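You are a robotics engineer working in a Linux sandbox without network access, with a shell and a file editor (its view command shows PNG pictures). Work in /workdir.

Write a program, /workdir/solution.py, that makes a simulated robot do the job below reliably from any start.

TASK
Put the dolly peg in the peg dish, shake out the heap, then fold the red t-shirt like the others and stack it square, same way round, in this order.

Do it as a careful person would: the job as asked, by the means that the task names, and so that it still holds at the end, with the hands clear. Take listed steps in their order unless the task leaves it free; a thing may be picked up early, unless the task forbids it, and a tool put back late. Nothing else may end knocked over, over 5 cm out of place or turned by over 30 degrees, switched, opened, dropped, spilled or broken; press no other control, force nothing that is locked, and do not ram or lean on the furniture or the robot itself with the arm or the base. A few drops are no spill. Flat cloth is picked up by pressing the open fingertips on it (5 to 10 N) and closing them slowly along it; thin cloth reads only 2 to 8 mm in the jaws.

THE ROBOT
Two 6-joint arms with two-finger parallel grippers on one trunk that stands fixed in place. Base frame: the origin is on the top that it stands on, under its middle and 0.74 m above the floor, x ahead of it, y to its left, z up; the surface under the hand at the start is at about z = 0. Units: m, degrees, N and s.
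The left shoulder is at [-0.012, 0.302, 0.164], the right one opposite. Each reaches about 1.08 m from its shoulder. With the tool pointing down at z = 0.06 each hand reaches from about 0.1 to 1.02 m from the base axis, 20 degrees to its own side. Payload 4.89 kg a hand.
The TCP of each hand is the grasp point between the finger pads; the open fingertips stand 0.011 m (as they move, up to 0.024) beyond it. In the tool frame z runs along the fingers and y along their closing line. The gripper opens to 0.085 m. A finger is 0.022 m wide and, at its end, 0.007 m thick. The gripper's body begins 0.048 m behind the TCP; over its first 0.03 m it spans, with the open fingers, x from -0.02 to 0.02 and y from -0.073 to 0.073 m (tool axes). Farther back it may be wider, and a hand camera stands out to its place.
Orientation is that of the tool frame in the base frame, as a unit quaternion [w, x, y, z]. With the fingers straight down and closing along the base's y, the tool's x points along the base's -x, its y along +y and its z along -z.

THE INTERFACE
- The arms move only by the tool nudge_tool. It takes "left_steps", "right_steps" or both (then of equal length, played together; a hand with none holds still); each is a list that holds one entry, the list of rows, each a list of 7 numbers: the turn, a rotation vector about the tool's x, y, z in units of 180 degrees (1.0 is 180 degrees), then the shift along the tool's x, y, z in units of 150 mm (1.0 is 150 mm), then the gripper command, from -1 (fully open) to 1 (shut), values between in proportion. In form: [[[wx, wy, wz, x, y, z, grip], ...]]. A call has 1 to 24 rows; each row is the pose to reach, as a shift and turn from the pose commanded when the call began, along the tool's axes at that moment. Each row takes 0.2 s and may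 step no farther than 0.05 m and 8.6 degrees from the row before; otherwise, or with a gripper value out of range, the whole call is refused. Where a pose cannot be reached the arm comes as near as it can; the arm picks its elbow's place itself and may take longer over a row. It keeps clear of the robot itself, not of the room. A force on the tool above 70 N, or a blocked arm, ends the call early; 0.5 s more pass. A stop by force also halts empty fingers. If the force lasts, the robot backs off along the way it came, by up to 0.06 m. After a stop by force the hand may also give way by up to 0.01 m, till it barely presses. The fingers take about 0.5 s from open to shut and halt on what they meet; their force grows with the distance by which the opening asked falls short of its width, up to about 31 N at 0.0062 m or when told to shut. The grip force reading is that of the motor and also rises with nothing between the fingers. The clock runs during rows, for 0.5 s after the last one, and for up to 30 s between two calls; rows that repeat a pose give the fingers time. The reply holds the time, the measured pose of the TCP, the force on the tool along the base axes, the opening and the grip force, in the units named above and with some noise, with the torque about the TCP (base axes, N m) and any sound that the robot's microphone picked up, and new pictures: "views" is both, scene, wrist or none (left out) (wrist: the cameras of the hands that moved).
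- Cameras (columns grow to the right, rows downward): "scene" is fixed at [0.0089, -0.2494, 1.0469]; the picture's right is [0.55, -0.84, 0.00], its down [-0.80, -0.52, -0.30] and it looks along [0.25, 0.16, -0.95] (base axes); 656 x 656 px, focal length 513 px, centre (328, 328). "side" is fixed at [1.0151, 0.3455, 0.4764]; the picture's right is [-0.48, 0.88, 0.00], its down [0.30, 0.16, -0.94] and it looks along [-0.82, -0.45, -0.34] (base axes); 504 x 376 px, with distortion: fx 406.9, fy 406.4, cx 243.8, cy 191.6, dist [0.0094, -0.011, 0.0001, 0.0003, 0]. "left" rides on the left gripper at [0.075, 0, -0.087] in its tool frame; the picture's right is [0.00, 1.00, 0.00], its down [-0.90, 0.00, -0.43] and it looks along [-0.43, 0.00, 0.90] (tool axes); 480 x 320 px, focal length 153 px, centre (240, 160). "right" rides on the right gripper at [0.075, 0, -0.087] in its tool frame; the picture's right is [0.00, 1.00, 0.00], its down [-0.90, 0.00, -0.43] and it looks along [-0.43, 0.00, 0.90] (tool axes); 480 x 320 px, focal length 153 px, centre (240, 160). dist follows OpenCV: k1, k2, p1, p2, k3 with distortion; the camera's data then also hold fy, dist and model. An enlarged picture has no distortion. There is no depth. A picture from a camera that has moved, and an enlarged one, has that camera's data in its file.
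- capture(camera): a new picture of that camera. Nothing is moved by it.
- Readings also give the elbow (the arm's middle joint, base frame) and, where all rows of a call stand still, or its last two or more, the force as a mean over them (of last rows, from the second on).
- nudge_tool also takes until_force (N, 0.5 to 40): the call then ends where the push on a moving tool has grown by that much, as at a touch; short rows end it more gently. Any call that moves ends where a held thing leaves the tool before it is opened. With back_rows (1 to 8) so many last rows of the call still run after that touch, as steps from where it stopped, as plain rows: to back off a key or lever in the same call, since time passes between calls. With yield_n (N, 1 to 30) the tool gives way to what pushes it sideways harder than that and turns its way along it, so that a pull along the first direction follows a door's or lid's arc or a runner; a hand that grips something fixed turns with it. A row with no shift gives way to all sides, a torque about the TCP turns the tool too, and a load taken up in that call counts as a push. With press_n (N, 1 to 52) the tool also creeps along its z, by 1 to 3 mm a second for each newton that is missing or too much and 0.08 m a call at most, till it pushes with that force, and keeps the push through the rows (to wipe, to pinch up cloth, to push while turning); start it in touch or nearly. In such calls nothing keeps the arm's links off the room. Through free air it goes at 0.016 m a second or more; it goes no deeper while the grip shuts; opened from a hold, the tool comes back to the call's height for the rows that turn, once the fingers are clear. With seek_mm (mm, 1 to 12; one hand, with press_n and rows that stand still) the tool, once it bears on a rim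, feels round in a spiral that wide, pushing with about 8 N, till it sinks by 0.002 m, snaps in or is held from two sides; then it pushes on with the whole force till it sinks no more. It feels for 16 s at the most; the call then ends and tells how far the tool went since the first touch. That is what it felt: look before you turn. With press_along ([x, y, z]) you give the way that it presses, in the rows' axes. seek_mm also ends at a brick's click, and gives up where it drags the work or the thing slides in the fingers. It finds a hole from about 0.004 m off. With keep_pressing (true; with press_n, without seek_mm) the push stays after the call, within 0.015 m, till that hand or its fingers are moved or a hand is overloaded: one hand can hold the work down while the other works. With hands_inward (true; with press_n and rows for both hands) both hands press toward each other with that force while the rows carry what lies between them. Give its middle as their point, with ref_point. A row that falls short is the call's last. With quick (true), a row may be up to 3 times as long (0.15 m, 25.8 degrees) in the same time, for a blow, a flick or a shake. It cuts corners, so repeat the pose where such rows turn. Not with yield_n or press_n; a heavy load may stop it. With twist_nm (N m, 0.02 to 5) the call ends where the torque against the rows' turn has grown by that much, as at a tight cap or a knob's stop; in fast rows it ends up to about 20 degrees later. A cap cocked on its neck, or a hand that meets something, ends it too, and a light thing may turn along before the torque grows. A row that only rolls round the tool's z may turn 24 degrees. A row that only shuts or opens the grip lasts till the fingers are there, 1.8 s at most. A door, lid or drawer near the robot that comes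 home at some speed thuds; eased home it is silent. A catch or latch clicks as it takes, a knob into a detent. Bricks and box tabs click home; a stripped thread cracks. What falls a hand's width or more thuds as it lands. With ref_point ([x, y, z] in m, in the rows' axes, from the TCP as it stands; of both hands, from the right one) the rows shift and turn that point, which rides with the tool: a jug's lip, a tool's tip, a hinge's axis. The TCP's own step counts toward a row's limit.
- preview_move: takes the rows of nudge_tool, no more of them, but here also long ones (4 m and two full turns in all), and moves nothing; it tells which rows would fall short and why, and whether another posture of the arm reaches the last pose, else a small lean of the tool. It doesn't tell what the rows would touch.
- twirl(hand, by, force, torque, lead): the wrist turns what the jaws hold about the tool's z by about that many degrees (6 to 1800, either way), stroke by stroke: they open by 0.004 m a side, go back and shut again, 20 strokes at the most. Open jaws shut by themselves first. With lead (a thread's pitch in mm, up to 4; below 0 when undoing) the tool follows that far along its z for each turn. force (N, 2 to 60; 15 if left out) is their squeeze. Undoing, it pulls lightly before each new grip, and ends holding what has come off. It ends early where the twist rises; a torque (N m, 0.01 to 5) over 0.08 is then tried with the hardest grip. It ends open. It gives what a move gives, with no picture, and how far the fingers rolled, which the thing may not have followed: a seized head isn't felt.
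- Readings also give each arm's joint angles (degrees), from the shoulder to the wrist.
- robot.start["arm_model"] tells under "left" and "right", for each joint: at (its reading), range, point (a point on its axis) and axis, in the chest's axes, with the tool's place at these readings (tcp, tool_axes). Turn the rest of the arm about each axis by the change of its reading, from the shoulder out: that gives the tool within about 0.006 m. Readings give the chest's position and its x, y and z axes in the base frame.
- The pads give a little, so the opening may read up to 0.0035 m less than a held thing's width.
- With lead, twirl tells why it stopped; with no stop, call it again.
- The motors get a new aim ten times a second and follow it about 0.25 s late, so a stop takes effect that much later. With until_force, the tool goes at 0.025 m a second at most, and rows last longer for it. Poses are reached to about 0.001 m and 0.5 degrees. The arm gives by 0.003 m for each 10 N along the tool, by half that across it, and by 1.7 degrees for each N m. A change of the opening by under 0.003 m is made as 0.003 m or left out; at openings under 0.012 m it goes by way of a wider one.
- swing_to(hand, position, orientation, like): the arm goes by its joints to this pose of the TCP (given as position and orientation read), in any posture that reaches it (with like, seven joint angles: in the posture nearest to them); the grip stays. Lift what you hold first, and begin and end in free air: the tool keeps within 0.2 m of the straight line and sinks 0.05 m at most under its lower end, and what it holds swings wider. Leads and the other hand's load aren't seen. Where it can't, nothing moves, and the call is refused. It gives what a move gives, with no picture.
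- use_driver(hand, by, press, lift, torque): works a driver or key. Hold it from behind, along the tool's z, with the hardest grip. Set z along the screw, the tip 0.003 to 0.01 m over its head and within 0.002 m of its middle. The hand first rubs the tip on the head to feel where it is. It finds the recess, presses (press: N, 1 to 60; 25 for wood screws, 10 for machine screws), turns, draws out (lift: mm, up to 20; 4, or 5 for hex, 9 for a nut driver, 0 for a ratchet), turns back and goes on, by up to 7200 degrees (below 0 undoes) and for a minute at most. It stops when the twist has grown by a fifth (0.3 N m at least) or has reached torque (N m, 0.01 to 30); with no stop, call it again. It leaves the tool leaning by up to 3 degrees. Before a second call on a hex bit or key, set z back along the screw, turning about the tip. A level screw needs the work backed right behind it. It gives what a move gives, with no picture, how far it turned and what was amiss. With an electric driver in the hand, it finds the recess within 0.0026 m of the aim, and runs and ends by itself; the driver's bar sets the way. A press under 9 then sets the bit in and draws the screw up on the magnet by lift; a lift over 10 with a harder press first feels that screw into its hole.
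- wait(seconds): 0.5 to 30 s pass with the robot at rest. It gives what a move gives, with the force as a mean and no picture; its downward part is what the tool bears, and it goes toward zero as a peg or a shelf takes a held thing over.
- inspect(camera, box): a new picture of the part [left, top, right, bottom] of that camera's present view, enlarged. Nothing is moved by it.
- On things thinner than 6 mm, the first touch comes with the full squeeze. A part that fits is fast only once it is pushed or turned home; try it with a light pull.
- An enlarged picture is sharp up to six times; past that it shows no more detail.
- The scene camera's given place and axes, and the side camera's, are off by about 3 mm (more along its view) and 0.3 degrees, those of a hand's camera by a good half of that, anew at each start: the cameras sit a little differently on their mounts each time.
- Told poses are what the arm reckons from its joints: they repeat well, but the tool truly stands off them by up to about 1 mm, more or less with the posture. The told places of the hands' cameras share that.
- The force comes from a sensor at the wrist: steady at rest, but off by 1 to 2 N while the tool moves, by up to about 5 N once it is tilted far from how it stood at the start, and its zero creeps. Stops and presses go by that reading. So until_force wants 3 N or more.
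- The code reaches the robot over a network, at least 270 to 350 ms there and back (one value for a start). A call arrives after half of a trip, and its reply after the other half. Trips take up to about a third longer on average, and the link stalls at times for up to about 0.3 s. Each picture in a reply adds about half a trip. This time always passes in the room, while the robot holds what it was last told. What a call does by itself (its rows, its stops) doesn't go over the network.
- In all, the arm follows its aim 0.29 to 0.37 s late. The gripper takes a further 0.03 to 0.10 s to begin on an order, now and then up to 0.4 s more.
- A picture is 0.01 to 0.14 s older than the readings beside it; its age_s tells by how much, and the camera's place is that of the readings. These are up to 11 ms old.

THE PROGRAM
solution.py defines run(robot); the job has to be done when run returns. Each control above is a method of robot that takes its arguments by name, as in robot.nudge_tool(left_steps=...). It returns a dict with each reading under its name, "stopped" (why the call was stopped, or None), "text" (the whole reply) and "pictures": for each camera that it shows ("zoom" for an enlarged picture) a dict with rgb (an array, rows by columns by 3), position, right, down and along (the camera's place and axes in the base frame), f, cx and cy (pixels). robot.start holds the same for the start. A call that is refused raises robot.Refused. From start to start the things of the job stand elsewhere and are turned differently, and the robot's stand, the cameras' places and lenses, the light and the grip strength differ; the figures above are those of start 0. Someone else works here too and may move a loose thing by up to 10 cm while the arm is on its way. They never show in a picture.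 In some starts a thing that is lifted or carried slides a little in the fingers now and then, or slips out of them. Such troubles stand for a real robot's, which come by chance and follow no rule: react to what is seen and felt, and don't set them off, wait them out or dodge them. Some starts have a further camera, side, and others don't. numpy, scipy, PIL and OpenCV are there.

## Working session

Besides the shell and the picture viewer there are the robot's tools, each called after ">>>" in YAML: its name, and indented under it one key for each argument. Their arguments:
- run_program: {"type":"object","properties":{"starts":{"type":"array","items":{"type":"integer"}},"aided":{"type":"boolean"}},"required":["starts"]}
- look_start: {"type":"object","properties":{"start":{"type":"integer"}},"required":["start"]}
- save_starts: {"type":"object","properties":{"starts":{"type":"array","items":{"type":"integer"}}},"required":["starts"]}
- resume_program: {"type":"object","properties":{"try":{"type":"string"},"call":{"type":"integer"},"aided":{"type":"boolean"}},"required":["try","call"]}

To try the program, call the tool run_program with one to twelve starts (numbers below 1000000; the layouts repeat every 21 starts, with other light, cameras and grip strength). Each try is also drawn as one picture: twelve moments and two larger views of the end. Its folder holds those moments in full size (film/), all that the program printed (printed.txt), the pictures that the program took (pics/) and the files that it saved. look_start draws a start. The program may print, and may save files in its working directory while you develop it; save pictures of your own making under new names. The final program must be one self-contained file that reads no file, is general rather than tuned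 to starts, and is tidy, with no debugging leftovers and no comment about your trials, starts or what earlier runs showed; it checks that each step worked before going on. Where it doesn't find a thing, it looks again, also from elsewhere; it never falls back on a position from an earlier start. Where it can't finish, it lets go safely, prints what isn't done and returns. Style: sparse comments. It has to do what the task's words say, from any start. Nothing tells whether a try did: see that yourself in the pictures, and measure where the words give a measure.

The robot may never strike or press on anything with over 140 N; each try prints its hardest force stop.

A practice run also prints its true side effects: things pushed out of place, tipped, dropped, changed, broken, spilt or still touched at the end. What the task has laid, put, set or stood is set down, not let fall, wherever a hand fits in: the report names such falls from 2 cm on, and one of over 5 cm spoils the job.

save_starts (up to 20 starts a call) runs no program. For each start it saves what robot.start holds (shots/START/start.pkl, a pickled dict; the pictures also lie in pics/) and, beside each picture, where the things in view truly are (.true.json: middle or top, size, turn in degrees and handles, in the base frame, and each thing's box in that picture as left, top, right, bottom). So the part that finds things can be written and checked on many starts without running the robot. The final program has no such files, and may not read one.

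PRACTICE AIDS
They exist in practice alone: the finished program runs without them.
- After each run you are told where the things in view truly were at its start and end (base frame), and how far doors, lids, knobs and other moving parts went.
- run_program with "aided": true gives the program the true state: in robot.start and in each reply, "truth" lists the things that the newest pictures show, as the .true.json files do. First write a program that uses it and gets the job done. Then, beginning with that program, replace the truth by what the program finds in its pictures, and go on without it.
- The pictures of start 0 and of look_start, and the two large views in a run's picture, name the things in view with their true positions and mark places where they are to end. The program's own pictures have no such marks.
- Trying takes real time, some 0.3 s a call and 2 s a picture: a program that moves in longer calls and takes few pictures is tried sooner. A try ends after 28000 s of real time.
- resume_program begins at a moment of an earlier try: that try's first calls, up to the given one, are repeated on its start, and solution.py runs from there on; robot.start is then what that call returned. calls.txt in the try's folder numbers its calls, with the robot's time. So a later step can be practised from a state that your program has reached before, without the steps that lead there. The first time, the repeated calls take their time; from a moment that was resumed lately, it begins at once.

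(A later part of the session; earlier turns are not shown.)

View /workdir/v/m0.png

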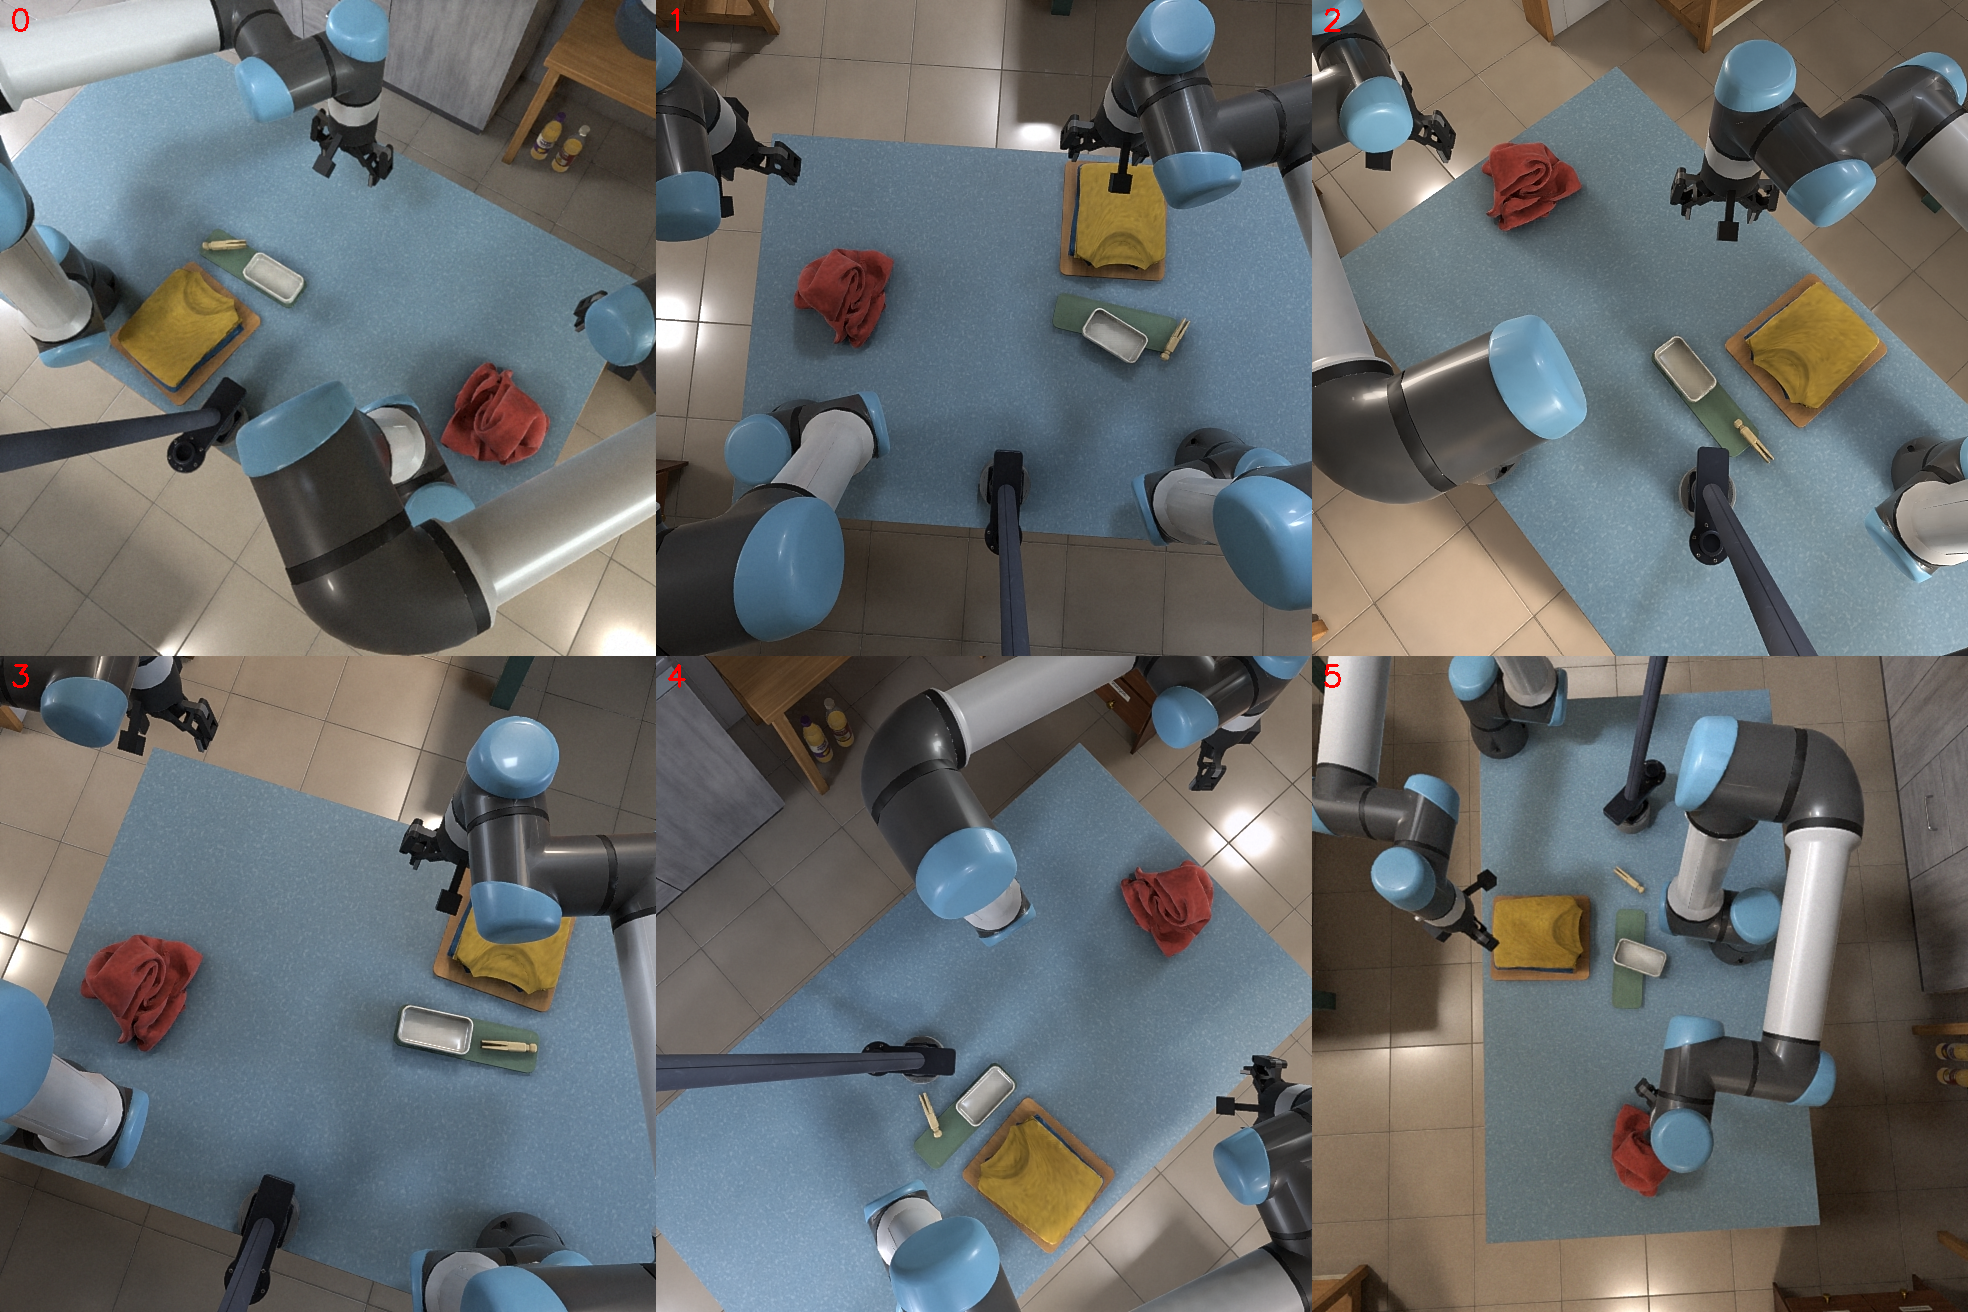

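View /workdir/v/m1.png

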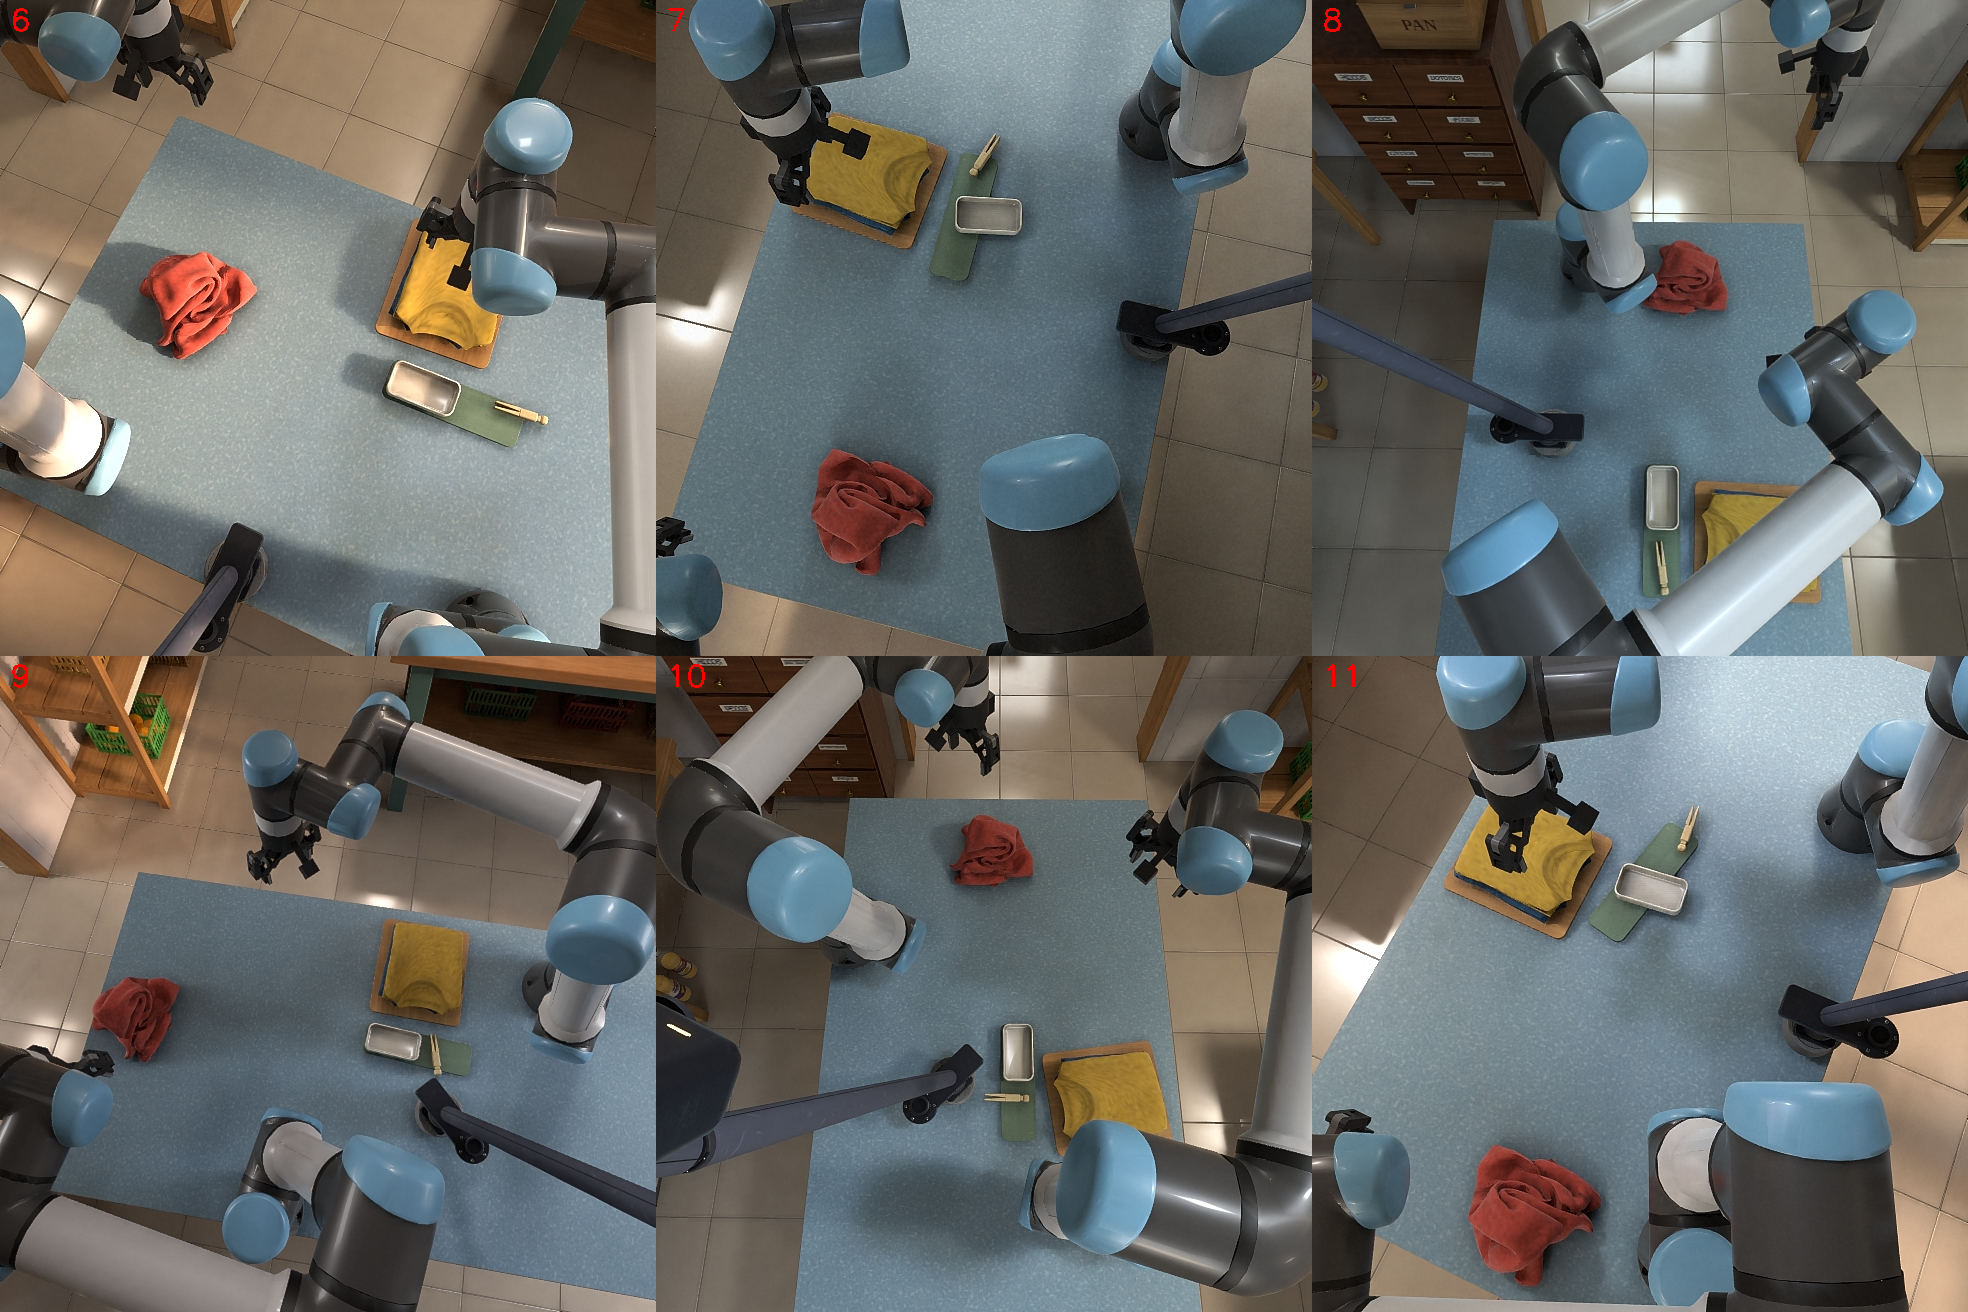

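View /workdir/v/m2.png

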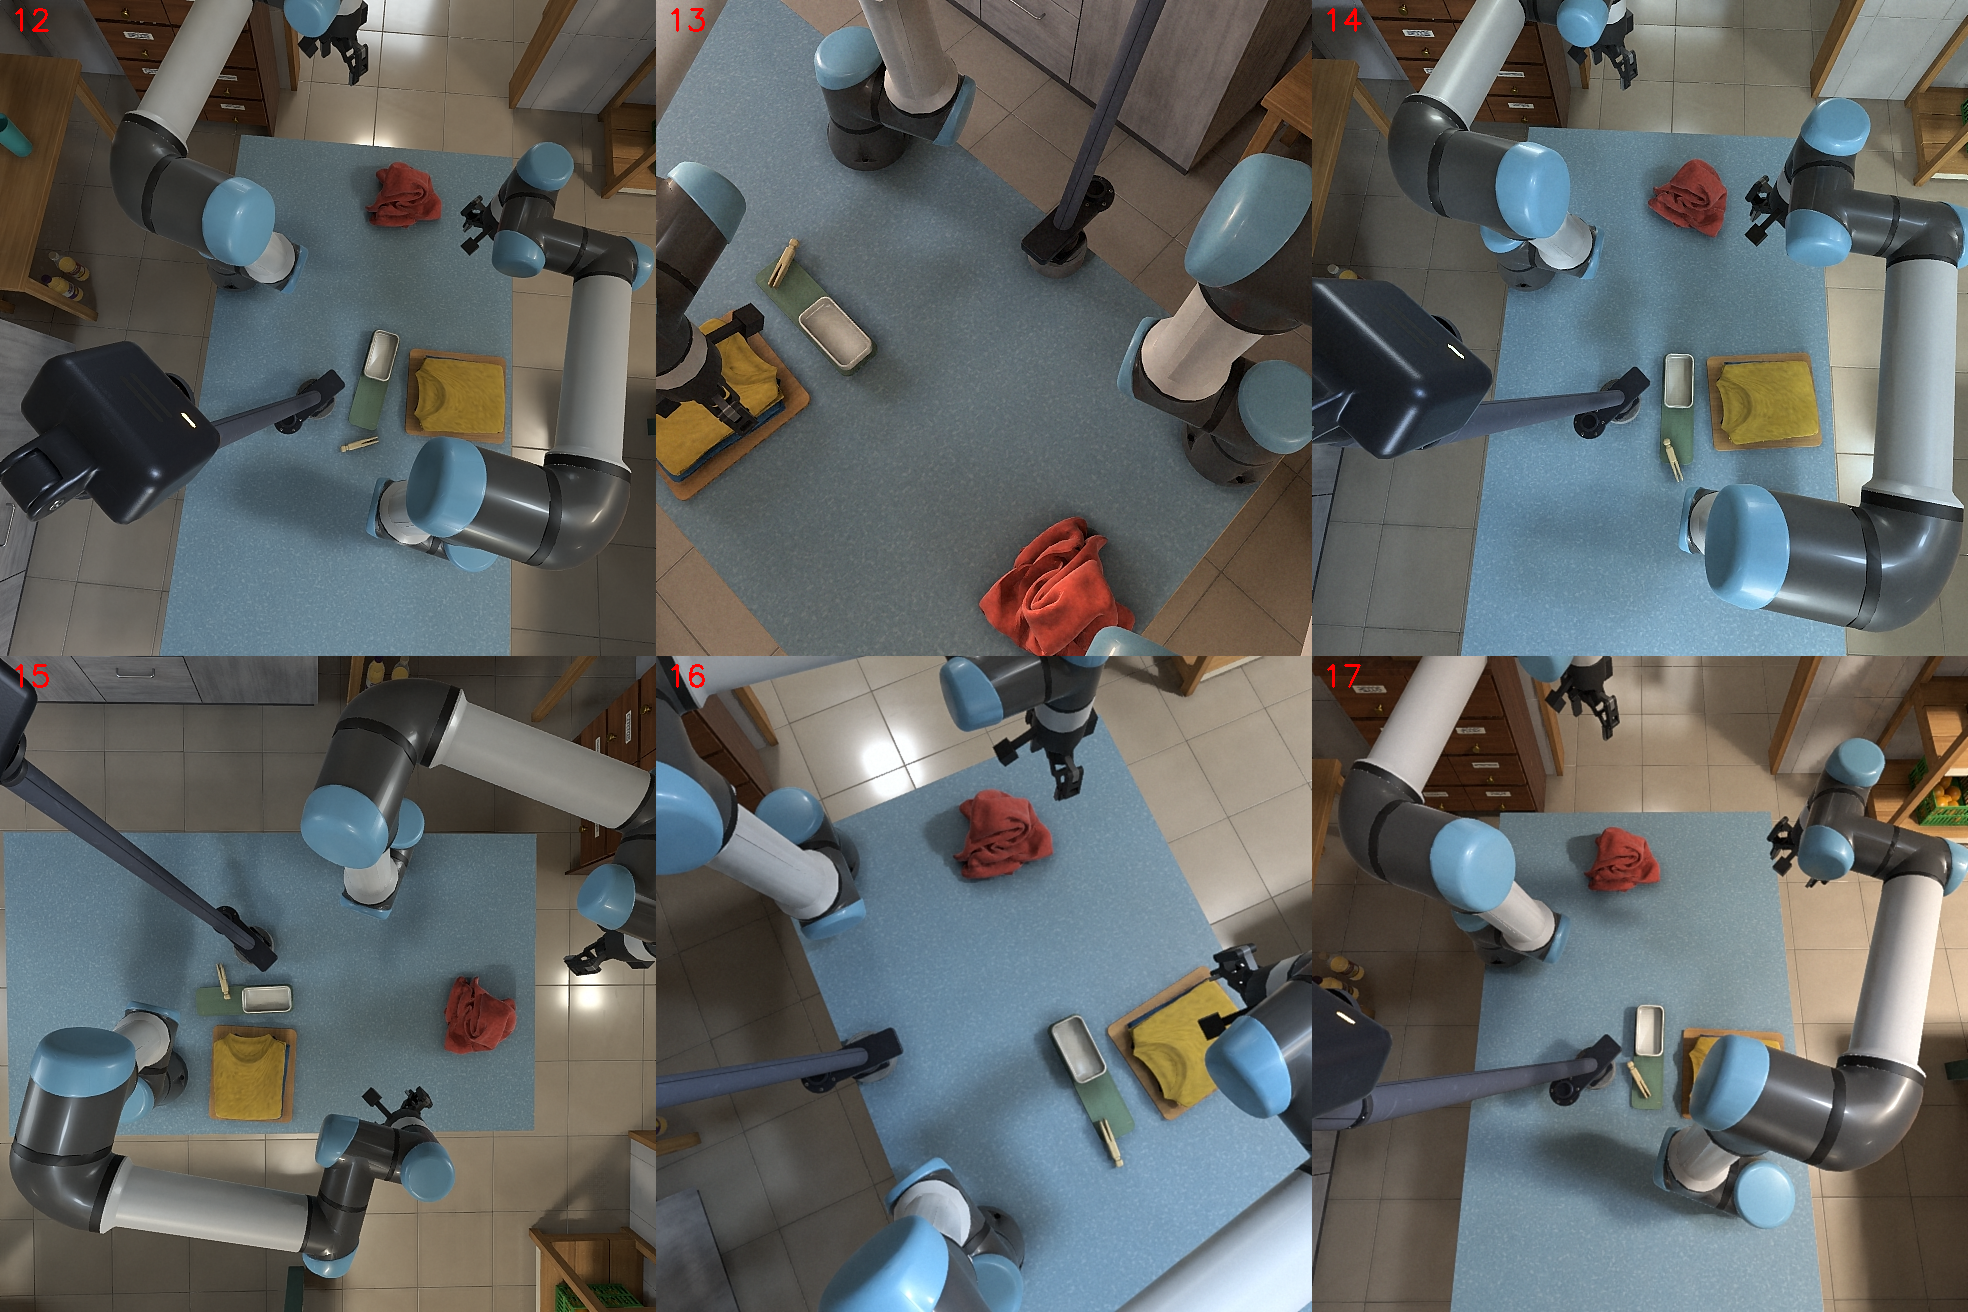

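View /workdir/v/m3.png

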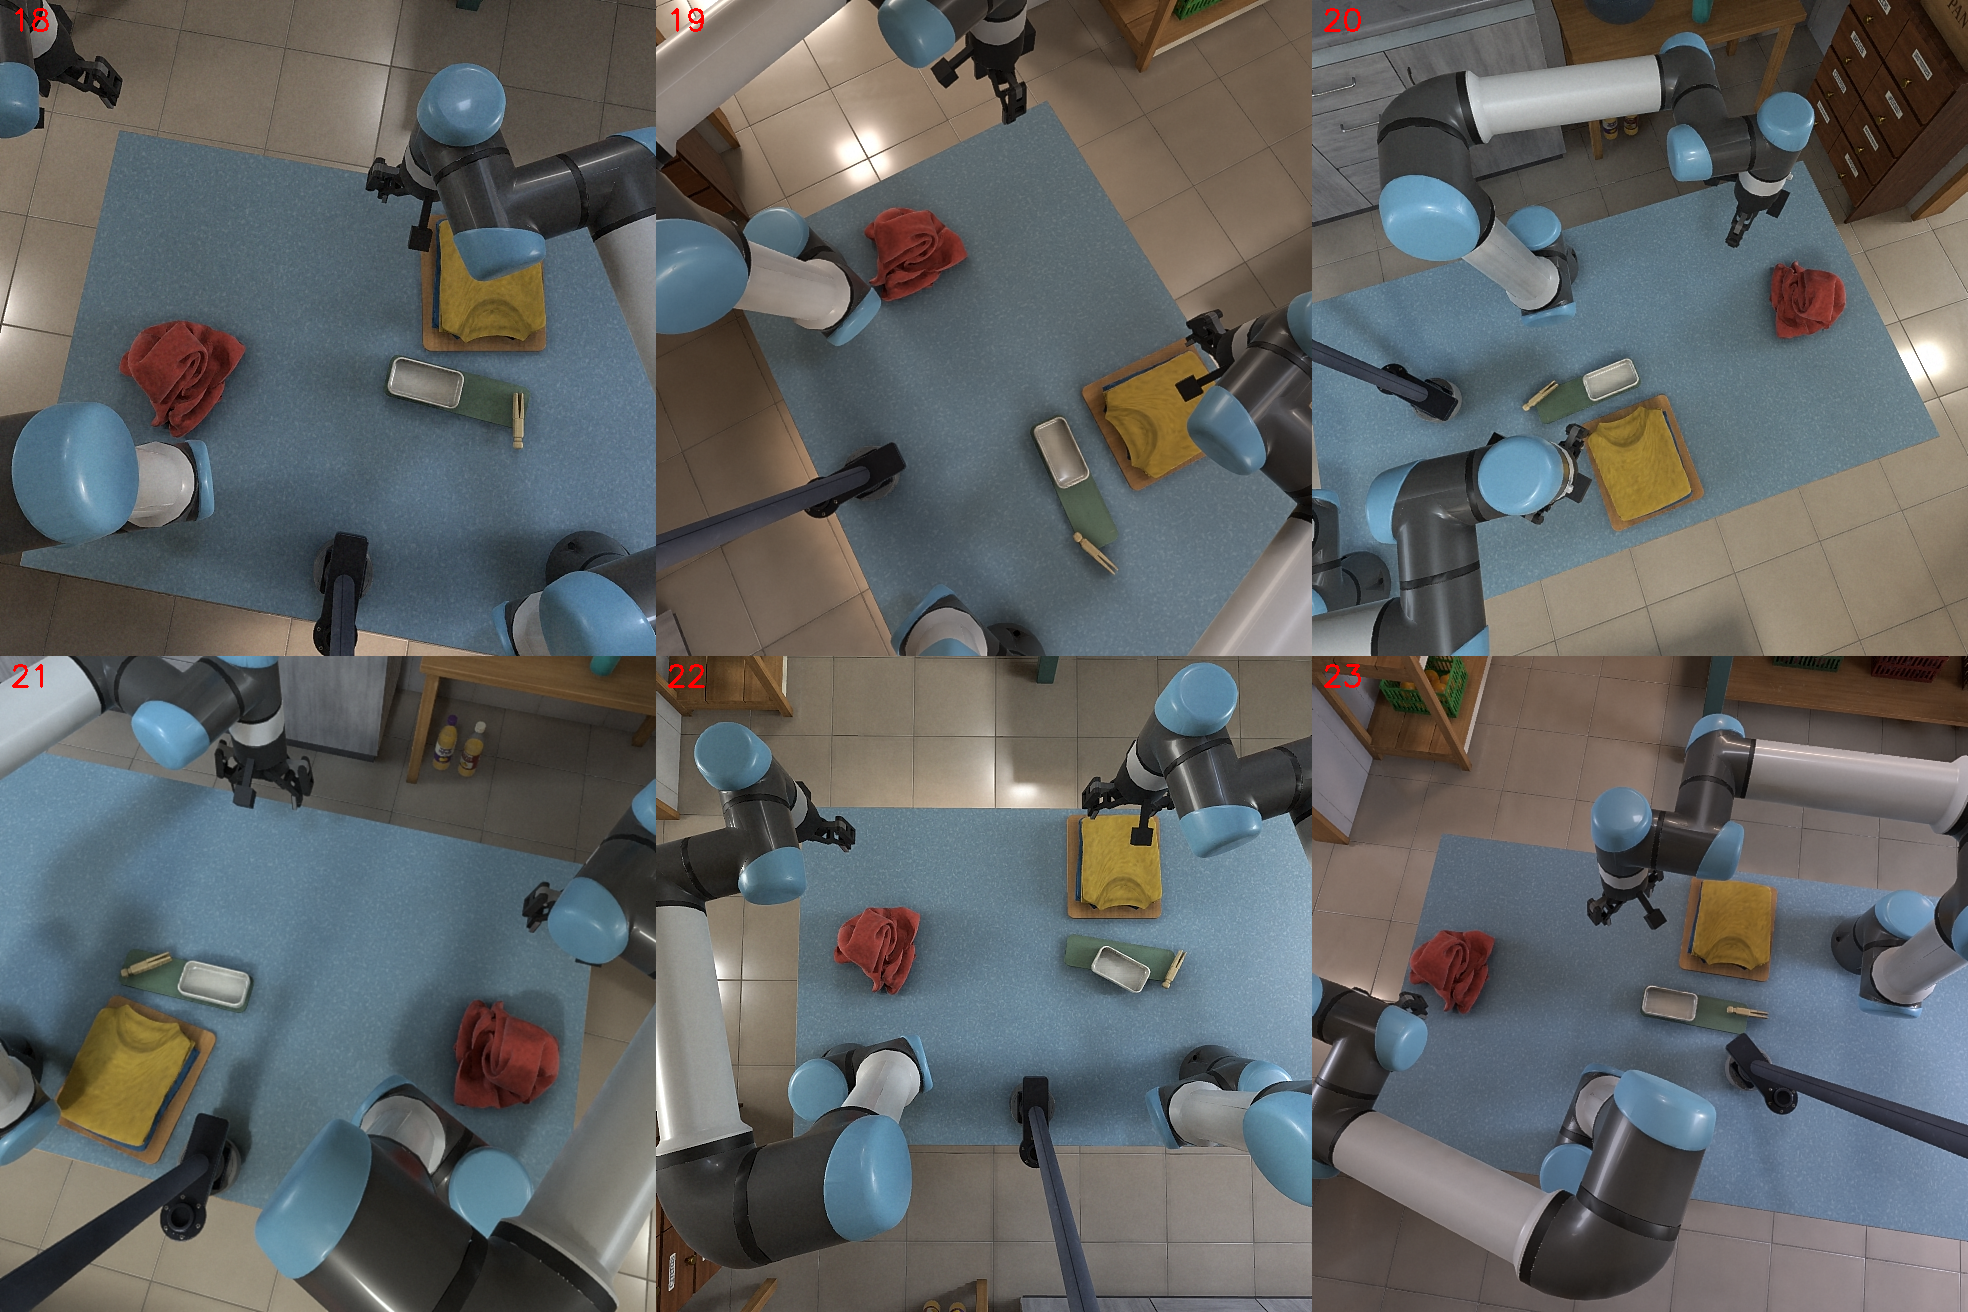

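```bash
cd /workdir; python3 -c "
import json,pickle
for i in range(40):
    T={}
    for c in ['scene','left','right','side']:
        try: t=json.load(open(f'shots/{i}/pics/000_{c}.true.json'))
        except: continue
        for x in t['things']: T.setdefault(x['name']+('T' if 'top' in x else ''),x)
    s=pickle.load(open(f'shots/{i}/start.pkl','rb'))
    r=T['red t-shirt'];p=T['dolly peg'];d=T['peg dish'];b=T['peg board']
    print(i,'sh',r['centre'],r['top_z'],r['lies_open'],'peg',p['centre'],p['size'][:2],p['yaw'],'dish',d['centre'][:2],d['size'],d['yaw'],'bd',b['centre'][:2],b['size'][:2],'cam',s['pictures']['scene']['position'].round(2), [k for k in T if k not in('red t-shirt','dolly peg','peg dish','peg dishT','peg board')], len(s['pictures']))
"
```

```text
0 sh [0.305, -0.455, 0.032] 0.103 0.2 peg [0.318, 0.229, 0.016] [0.097, 0.016] -53.0 dish [0.31, 0.09] [0.125, 0.066, 0.024] -90.0 bd [0.31, 0.15] [0.251, 0.072] cam [ 0.01 -0.25  1.05] [] 4
1 sh [0.359, 0.355, 0.032] 0.102 0.2 peg [0.31, -0.331, 0.016] [0.097, 0.016] -28.0 dish [0.308, -0.205] [0.125, 0.066, 0.024] 62.0 bd [0.337, -0.208] [0.251, 0.072] cam [0.21 0.06 1.1 ] ['folded yellow t-shirt', 'folded blue t-shirt', 'linen board'] 4
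2 sh [0.614, 0.416, 0.032] 0.103 0.2 peg [0.101, -0.084, 0.016] [0.097, 0.016] -136.0 dish [0.228, 0.051] [0.125, 0.066, 0.024] 42.0 bd [0.183, 0.011] [0.251, 0.072] cam [-0.03  0.12  1.1 ] ['folded yellow t-shirt', 'folded blue t-shirt', 'linen board'] 4
3 sh [0.295, 0.345, 0.032] 0.103 0.19 peg [0.396, -0.307, 0.016] [0.097, 0.016] 104.0 dish [0.382, -0.175] [0.125, 0.066, 0.024] 96.0 bd [0.389, -0.235] [0.251, 0.072] cam [ 0.22 -0.02  1.09] ['folded yellow t-shirt', 'folded blue t-shirt', 'linen board'] 4Traceback (most recent call last):
  File "<string>", line 10, in <module>
    r=T['red t-shirt'];p=T['dolly peg'];d=T['peg dish'];b=T['peg board']
                                          ~^^^^^^^^^^^^
KeyError: 'peg dish'
```

```bash
cd /workdir; cat shots/1/pics/000_scene.true.json; echo; python3 -c "
import json,pickle
for i in range(23):
    T={}
    for c in ['scene','left','right','side']:
        try: t=json.load(open(f'shots/{i}/pics/000_{c}.true.json'))
        except: continue
        for x in t['things']: T.setdefault(x['name']+('T' if 'top' in x else ''),x)
    s=pickle.load(open(f'shots/{i}/start.pkl','rb'))
    print(i,'cam',s['pictures']['scene']['position'].round(2),len(s['pictures']), s['left_position'],s['right_position'], s['arm_model']['left']['point'][0],s['arm_model']['right']['point'][0],s['chest position'])
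    for k,v in T.items():
        if k.endswith('T') or k=='peg board' or 'blue' in k: continue
        print('     ',k,v.get('centre'),v.get('size',''),v.get('yaw',''),v.get('top_z',''), v.get('neck',''))
"
```

```text
{"time_s": 0.0, "things": [{"name": "dolly peg", "centre": [0.31, -0.331, 0.016], "size": [0.097, 0.016, 0.016], "yaw": -28.0, "tilt": 0, "foot_top_z": [0.008, 0.024], "box": [504, 318, 534, 361]}, {"name": "peg dish", "top": [0.308, -0.205, 0.012], "size": [0.119, 0.06], "yaw": 62.0}, {"name": "red t-shirt", "centre": [0.359, 0.355, 0.032], "corners": [[0.253, 0.312, 0.007], [0.437, 0.262, 0.003], [0.443, 0.395, 0.003], [0.325, 0.458, 0.011]], "top_z": 0.102, "own_corners": [[0.377, 0.361, 0.021], [0.358, 0.369, 0.001], [0.331, 0.298, 0.001], [0.349, 0.462, 0.007]], "lies_open": 0.2, "neck": [0.297, 0.367, 0.001], "box": [138, 249, 238, 348]}, {"name": "folded yellow t-shirt", "centre": [0.555, -0.202, 0.039], "size": [0.189, 0.229, 0.021], "yaw": 91.0, "tilt": 0, "foot_top_z": [0.029, 0.05], "box": [418, 163, 510, 270]}, {"name": "folded blue t-shirt", "centre": [0.556, -0.194, 0.018], "size": [0.189, 0.229, 0.021], "yaw": 89.0, "tilt": 0, "foot_top_z": [0.006, 0.03], "box": [412, 163, 484, 270]}, {"name": "linen board", "centre": [0.556, -0.197, 0.004], "size": [0.216, 0.246, 0.008], "yaw": 90.0, "tilt": 0, "foot_top_z": [0.0, 0.008], "box": [403, 160, 511, 281]}, {"name": "peg board", "centre": [0.337, -0.208, 0.004], "size": [0.251, 0.072, 0.008], "yaw": 81.0, "tilt": 0, "foot_top_z": [0.0, 0.008], "box": [396, 293, 521, 353]}, {"name": "peg dish", "centre": [0.308, -0.205, 0.02], "size": [0.125, 0.066, 0.024], "yaw": 62.0, "tilt": 0, "foot_top_z": [0.008, 0.032], "box": [426, 308, 492, 363]}]}
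0 cam [ 0.01 -0.25  1.05] 4 [0.4747, 0.0093, 0.2858] [0.4294, -0.4931, 0.2871] [0.06, 0.42, 0.0] [0.06, -0.42, 0.0] [-0.0, 0.0, 0.164]
      dolly peg [0.318, 0.229, 0.016] [0.097, 0.016, 0.016] -53.0  
      red t-shirt [0.305, -0.455, 0.032]   0.103 [0.368, -0.45, 0.001]
      peg dish [0.31, 0.09, 0.02] [0.125, 0.066, 0.024] -90.0  
1 cam [0.21 0.06 1.1 ] 4 [0.4787, 0.4035, 0.3492] [0.5513, -0.1034, 0.3305] [0.06, 0.42, 0.0] [0.06, -0.42, 0.0] [-0.0001, 0.0002, 0.164]
      dolly peg [0.31, -0.331, 0.016] [0.097, 0.016, 0.016] -28.0  
      red t-shirt [0.359, 0.355, 0.032]   0.102 [0.297, 0.367, 0.001]
      folded yellow t-shirt [0.555, -0.202, 0.039] [0.189, 0.229, 0.021] 91.0  
      linen board [0.556, -0.197, 0.004] [0.216, 0.246, 0.008] 90.0  
      peg dish [0.308, -0.205, 0.02] [0.125, 0.066, 0.024] 62.0  
2 cam [-0.03  0.12  1.1 ] 4 [0.476, 0.5132, 0.3209] [0.3877, 0.033, 0.3526] [0.06, 0.42, 0.0] [0.06, -0.42, 0.0] [-0.0001, -0.0001, 0.1639]
      dolly peg [0.101, -0.084, 0.016] [0.097, 0.016, 0.016] -136.0  
      red t-shirt [0.614, 0.416, 0.032]   0.103 [0.572, 0.462, 0.001]
      peg dish [0.228, 0.051, 0.02] [0.125, 0.066, 0.024] 42.0  
      folded yellow t-shirt [0.289, -0.19, 0.039] [0.189, 0.229, 0.021] 45.0  
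      linen board [0.294, -0.188, 0.004] [0.216, 0.246, 0.008] 44.0  
3 cam [ 0.22 -0.02  1.09] 4 [0.6432, 0.3479, 0.2708] [0.5519, -0.0941, 0.3028] [0.06, 0.42, 0.0] [0.06, -0.42, 0.0] [0.0002, -0.0, 0.1638]
      dolly peg [0.396, -0.307, 0.016] [0.097, 0.016, 0.016] 104.0  
      red t-shirt [0.295, 0.345, 0.032]   0.103 [0.233, 0.35, 0.001]
      folded yellow t-shirt [0.602, -0.26, 0.039] [0.189, 0.229, 0.021] 90.0  
      linen board [0.603, -0.255, 0.004] [0.216, 0.246, 0.008] 88.0  
      peg dish [0.382, -0.175, 0.02] [0.125, 0.066, 0.024] 96.0  
4 cam [0.14 0.04 1.2 ] 4 [0.4786, 0.547, 0.2908] [0.56, -0.0345, 0.3032] [0.06, 0.42, 0.0] [0.06, -0.42, 0.0] [-0.0001, -0.0, 0.1641]
      dolly peg [0.022, -0.116, 0.014] [0.097, 0.016, 0.016] 116.0  
      red t-shirt [0.525, 0.367, 0.032]   0.103 [0.486, 0.417, 0.001]
5 cam [0.42 0.4  1.16] 4 [0.478, 0.5321, 0.2905] [0.474, 0.0204, 0.2715] [0.06, 0.42, 0.0] [0.06, -0.42, 0.0] [-0.0, -0.0001, 0.1641]
      dolly peg [0.135, 0.116, 0.008] [0.097, 0.016, 0.016] -87.0  
      red t-shirt [0.602, 0.602, 0.032]   0.103 [0.582, 0.661, 0.001]
      folded yellow t-shirt [0.393, 0.046, 0.039] [0.189, 0.229, 0.021] 43.0  
      linen board [0.397, 0.048, 0.004] [0.216, 0.246, 0.008] 42.0  
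      peg dish [0.27, 0.274, 0.02] [0.125, 0.066, 0.024] 113.0  
6 cam [ 0.17 -0.1   1.1 ] 4 [0.6334, 0.37, 0.2923] [0.5434, -0.1398, 0.3174] [0.06, 0.42, 0.0] [0.06, -0.42, 0.0] [0.0001, 0.0001, 0.164]
      dolly peg [0.435, -0.353, 0.016] [0.097, 0.016, 0.016] 95.0  
      red t-shirt [0.394, 0.281, 0.032]   0.103 [0.334, 0.3, 0.001]
      folded yellow t-shirt [0.603, -0.161, 0.039] [0.189, 0.229, 0.021] 95.0  
      linen board [0.604, -0.156, 0.004] [0.216, 0.246, 0.008] 93.0  
      peg dish [0.406, -0.177, 0.02] [0.125, 0.066, 0.024] 91.0  
7 cam [0.25 0.27 1.12] 4 [0.6084, 0.5235, 0.2626] [0.5594, -0.0416, 0.339] [0.06, 0.42, 0.0] [0.06, -0.42, 0.0] [0.0, -0.0, 0.164]
      dolly peg [0.374, -0.268, 0.016] [0.097, 0.016, 0.016] -108.0  
      red t-shirt [0.418, 0.421, 0.032]   0.102 [0.355, 0.427, 0.001]
      folded yellow t-shirt [0.579, -0.178, 0.039] [0.189, 0.229, 0.021] 86.0  
      linen board [0.581, -0.173, 0.004] [0.216, 0.246, 0.008] 84.0  
      peg dish [0.338, -0.149, 0.019] [0.125, 0.066, 0.024] -167.0  
8 cam [ 0.19 -0.18  1.15] 4 [0.5152, 0.5748, 0.3693] [0.4722, 0.0457, 0.2966] [0.06, 0.42, 0.0] [0.06, -0.42, 0.0] [0.0002, -0.0, 0.1639]
      dolly peg [0.234, -0.26, 0.016] [0.097, 0.016, 0.016] 97.0  
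      red t-shirt [0.288, 0.374, 0.032]   0.103 [0.225, 0.371, 0.001]
      folded yellow t-shirt [0.424, -0.211, 0.039] [0.189, 0.229, 0.021] 89.0  
      linen board [0.425, -0.206, 0.004] [0.216, 0.246, 0.008] 88.0  
      peg dish [0.235, -0.127, 0.02] [0.125, 0.066, 0.024] 89.0  
9 cam [0.12 0.21 1.13] 4 [0.4133, 0.5084, 0.3293] [0.5613, -0.0035, 0.317] [0.06, 0.42, 0.0] [0.06, -0.42, 0.0] [-0.0, -0.0001, 0.164]
      dolly peg [0.108, -0.081, 0.016] [0.097, 0.016, 0.016] -31.0  
      red t-shirt [0.603, 0.442, 0.032]   0.103 [0.562, 0.489, 0.001]
      folded yellow t-shirt [0.285, -0.189, 0.039] [0.189, 0.229, 0.021] 44.0  
10 cam [-0.02 -0.12  1.07] 4 [0.4655, 0.416, 0.2891] [0.4736, -0.0311, 0.3688] [0.06, 0.42, 0.0] [0.06, -0.42, 0.0] [0.0, -0.0001, 0.1639]
      dolly peg [0.06, -0.108, 0.016] [0.097, 0.016, 0.016] 134.0  
      red t-shirt [0.458, 0.348, 0.032]   0.103 [0.405, 0.381, 0.001]
11 cam [0.18 0.31 1.06] 4 [0.5067, 0.4765, 0.2694] [0.4748, 0.0012, 0.3317] [0.06, 0.42, 0.0] [0.06, -0.42, 0.0] [0.0, -0.0001, 0.1639]
      dolly peg [0.341, -0.26, 0.016] [0.097, 0.016, 0.016] -84.0  
      red t-shirt [0.311, 0.466, 0.032]   0.103 [0.248, 0.461, 0.001]
      folded yellow t-shirt [0.585, -0.085, 0.039] [0.189, 0.229, 0.021] 90.0  
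      linen board [0.586, -0.08, 0.004] [0.216, 0.246, 0.008] 89.0  
      peg dish [0.355, -0.118, 0.02] [0.125, 0.066, 0.024] -174.0  
12 cam [-0.03 -0.08  1.16] 4 [0.4746, 0.4888, 0.3573] [0.4735, 0.0115, 0.2762] [0.06, 0.42, 0.0] [0.06, -0.42, 0.0] [0.0001, -0.0, 0.1639]
      dolly peg [0.013, -0.153, 0.008] [0.097, 0.016, 0.016] -25.0  
      red t-shirt [0.54, 0.28, 0.032]   0.103 [0.485, 0.311, 0.001]
      peg dish [0.199, -0.021, 0.02] [0.125, 0.066, 0.024] 34.0  
      folded yellow t-shirt [0.279, -0.222, 0.039] [0.189, 0.229, 0.021] 46.0  
      linen board [0.283, -0.219, 0.004] [0.216, 0.246, 0.008] 45.0  
13 cam [0.51 0.31 1.1 ] 4 [0.5966, 0.4479, 0.3649] [0.5544, -0.0874, 0.2783] [0.06, 0.42, 0.0] [0.06, -0.42, 0.0] [0.0, -0.0001, 0.1641]
      dolly peg [0.347, -0.323, 0.016] [0.097, 0.016, 0.016] 24.0  
      red t-shirt [0.418, 0.38, 0.032]   0.103 [0.355, 0.383, 0.001]
      folded yellow t-shirt [0.586, -0.231, 0.039] [0.189, 0.229, 0.021] 86.0  
      linen board [0.588, -0.226, 0.004] [0.216, 0.246, 0.008] 85.0  
      peg dish [0.372, -0.159, 0.02] [0.125, 0.066, 0.024] 88.0  
14 cam [-0.05 -0.13  1.14] 4 [0.4535, 0.5233, 0.2716] [0.3884, 0.0002, 0.356] [0.06, 0.42, 0.0] [0.06, -0.42, 0.0] [0.0, -0.0001, 0.164]
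      dolly peg [0.002, -0.178, 0.016] [0.097, 0.016, 0.016] -113.0  
      red t-shirt [0.491, 0.27, 0.032]   0.102 [0.466, 0.327, 0.001]
      folded yellow t-shirt [0.248, -0.225, 0.039] [0.189, 0.229, 0.021] 52.0  
      peg dish [0.134, -0.057, 0.02] [0.125, 0.066, 0.024] 45.0  
      linen board [0.252, -0.222, 0.004] [0.216, 0.246, 0.008] 50.0  
15 cam [0.17 0.06 1.17] 4 [0.4901, 0.4649, 0.3469] [0.4742, -0.0241, 0.2838] [0.06, 0.42, 0.0] [0.06, -0.42, 0.0] [-0.0001, -0.0002, 0.164]
      dolly peg [0.007, -0.122, 0.014] [0.097, 0.016, 0.016] 150.0  
      red t-shirt [0.547, 0.282, 0.032]   0.103 [0.507, 0.33, 0.001]
      folded yellow t-shirt [0.228, -0.246, 0.039] [0.189, 0.229, 0.021] 43.0  
      linen board [0.232, -0.244, 0.004] [0.216, 0.246, 0.008] 41.0  
      peg dish [0.121, -0.075, 0.02] [0.125, 0.066, 0.024] 47.0  
16 cam [ 0.2  -0.11  1.07] 4 [0.4846, 0.2825, 0.2823] [0.5342, -0.1711, 0.3714] [0.06, 0.42, 0.0] [0.06, -0.42, 0.0] [-0.0002, -0.0001, 0.1639]
      dolly peg [0.362, -0.341, 0.016] [0.097, 0.016, 0.016] 88.0  
      red t-shirt [0.421, 0.321, 0.032]   0.103 [0.358, 0.324, 0.001]
      folded yellow t-shirt [0.589, -0.233, 0.039] [0.189, 0.229, 0.021] 100.0  
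      linen board [0.59, -0.228, 0.004] [0.216, 0.246, 0.008] 99.0  
      peg dish [0.381, -0.153, 0.02] [0.125, 0.066, 0.024] 92.0  
17 cam [-0.   -0.17  1.12] 4 [0.4937, 0.4764, 0.3718] [0.5603, -0.0391, 0.3136] [0.06, 0.42, 0.0] [0.06, -0.42, 0.0] [0.0, -0.0002, 0.1639]
      dolly peg [0.056, -0.094, 0.016] [0.097, 0.016, 0.016] -105.0  
      red t-shirt [0.443, 0.362, 0.032]   0.103 [0.39, 0.396, 0.001]
18 cam [0.27 0.08 1.15] 4 [0.6224, 0.4861, 0.3162] [0.5612, 0.0029, 0.3059] [0.06, 0.42, 0.0] [0.06, -0.42, 0.0] [-0.0, 0.0, 0.1641]
      dolly peg [0.299, -0.257, 0.016] [0.097, 0.016, 0.016] 8.0  
      red t-shirt [0.278, 0.341, 0.032]   0.103 [0.22, 0.364, 0.001]
      folded yellow t-shirt [0.533, -0.166, 0.039] [0.189, 0.229, 0.021] 101.0  
      linen board [0.533, -0.161, 0.004] [0.216, 0.246, 0.008] 100.0  
      peg dish [0.335, -0.086, 0.02] [0.125, 0.066, 0.024] 86.0  
19 cam [ 0.21 -0.06  1.09] 4 [0.4827, 0.41, 0.332] [0.548, -0.1176, 0.3158] [0.06, 0.42, 0.0] [0.06, -0.42, 0.0] [0.0, 0.0002, 0.164]
      dolly peg [0.3, -0.325, 0.016] [0.097, 0.016, 0.016] -70.0  
      red t-shirt [0.262, 0.367, 0.032]   0.103 [0.2, 0.359, 0.001]
      folded yellow t-shirt [0.549, -0.171, 0.039] [0.189, 0.229, 0.021] 89.0  
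      linen board [0.55, -0.166, 0.004] [0.216, 0.246, 0.008] 87.0  
      peg dish [0.335, -0.137, 0.02] [0.125, 0.066, 0.024] 85.0  
20 cam [0.49 0.07 1.15] 4 [0.4666, 0.5668, 0.3284] [0.3881, 0.0157, 0.372] [0.06, 0.42, 0.0] [0.06, -0.42, 0.0] [0.0, -0.0001, 0.1639]
      dolly peg [0.209, 0.118, 0.016] [0.097, 0.016, 0.016] 67.0  
      red t-shirt [0.682, 0.63, 0.032]   0.103 [0.653, 0.685, 0.001]
      folded yellow t-shirt [0.483, 0.091, 0.039] [0.189, 0.229, 0.021] 48.0  
      linen board [0.488, 0.094, 0.004] [0.216, 0.246, 0.008] 47.0  
      peg dish [0.341, 0.226, 0.02] [0.125, 0.066, 0.024] 49.0  
21 cam [ 0.01 -0.21  1.04] 4 [0.5606, 0.0306, 0.2763] [0.4294, -0.4497, 0.2899] [0.06, 0.42, 0.0] [0.06, -0.42, 0.0] [0.0001, -0.0001, 0.1639]
      dolly peg [0.318, 0.229, 0.016] [0.097, 0.016, 0.016] -53.0  
      red t-shirt [0.305, -0.455, 0.032]   0.103 [0.368, -0.45, 0.001]
      peg dish [0.31, 0.09, 0.02] [0.125, 0.066, 0.024] -90.0  
22 cam [0.22 0.11 1.1 ] 4 [0.4992, 0.3995, 0.2962] [0.5486, -0.1182, 0.3263] [0.06, 0.42, 0.0] [0.06, -0.42, 0.0] [-0.0001, -0.0, 0.1641]
      dolly peg [0.31, -0.331, 0.016] [0.097, 0.016, 0.016] -28.0  
      red t-shirt [0.359, 0.355, 0.032]   0.102 [0.297, 0.367, 0.001]
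      folded yellow t-shirt [0.555, -0.202, 0.039] [0.189, 0.229, 0.021] 91.0  
      linen board [0.556, -0.197, 0.004] [0.216, 0.246, 0.008] 90.0  
      peg dish [0.308, -0.205, 0.02] [0.125, 0.066, 0.024] 62.0  
```

```bash
cd /workdir; cat > tools.py <<'E'
import pickle,json,numpy as np,cv2
def load(i): return pickle.load(open(f'shots/{i}/start.pkl','rb'))
def truth(i):
    T={}
    for c in ['scene','left','right','side']:
        try: t=json.load(open(f'shots/{i}/pics/000_{c}.true.json'))
        except: continue
        for x in t['things']: T.setdefault(x['name']+('T' if 'top' in x else ''),x)
    return T
def proj(c,P):
    d=np.asarray(P,float)-np.asarray(c['position'])
    z=d@np.asarray(c['along'])
    return np.stack([c['cx']+c['f']*(d@np.asarray(c['right']))/z,c['cy']+c.get('fy',c['f'])*(d@np.asarray(c['down']))/z],-1)
def ortho(c,x0=-0.3,x1=1.0,y0=-0.8,y1=0.9,res=0.003,z=0,grid=True):
    xs=np.arange(x1,x0,-res);ys=np.arange(y1,y0,-res)
    X,Y=np.meshgrid(xs,ys,indexing='ij')
    uv=proj(c,np.stack([X,Y,X*0+z],-1)).astype(np.float32)
    im=cv2.remap(np.ascontiguousarray(c['rgb'][...,::-1]),uv[...,0]-.5,uv[...,1]-.5,cv2.INTER_LINEAR)
    if grid:
        for x in np.arange(np.ceil(x0*10)/10,x1,.1):
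            for y in np.arange(np.ceil(y0*10)/10,y1,.1):
                cv2.circle(im,(int((y1-y)/res),int((x1-x)/res)),1 if abs(x)>.01 and abs(y)>.01 else 2,(255,255,255),-1)
    return im
def loadpic(path):
    c=json.load(open(path.replace('.png','.json')))
    c['rgb']=cv2.imread(path)[...,::-1].copy()
    for k in ('position','right','down','along'): c[k]=np.array(c[k])
    return c
def sheet(ims,n):
    h=max(i.shape[0] for i in ims);w=max(i.shape[1] for i in ims)
    ims=[cv2.copyMakeBorder(i,0,h-i.shape[0],0,w-i.shape[1],0) for i in ims]
    while len(ims)%n: ims.append(ims[0]*0)
    return np.vstack([np.hstack(ims[k:k+n]) for k in range(0,len(ims),n)])
E
python3 -c "
from tools import *
ims=[]
for i in range(21):
    im=ortho(load(i)['pictures']['scene'],res=.0044,x0=-.3,x1=1.0,y0=-.85,y1=.9)
    cv2.putText(im,str(i),(10,30),0,1,(0,0,255),2); ims.append(im)
cv2.imwrite('v/a.png',sheet(ims,5))
"
```

```text
(no output)
```

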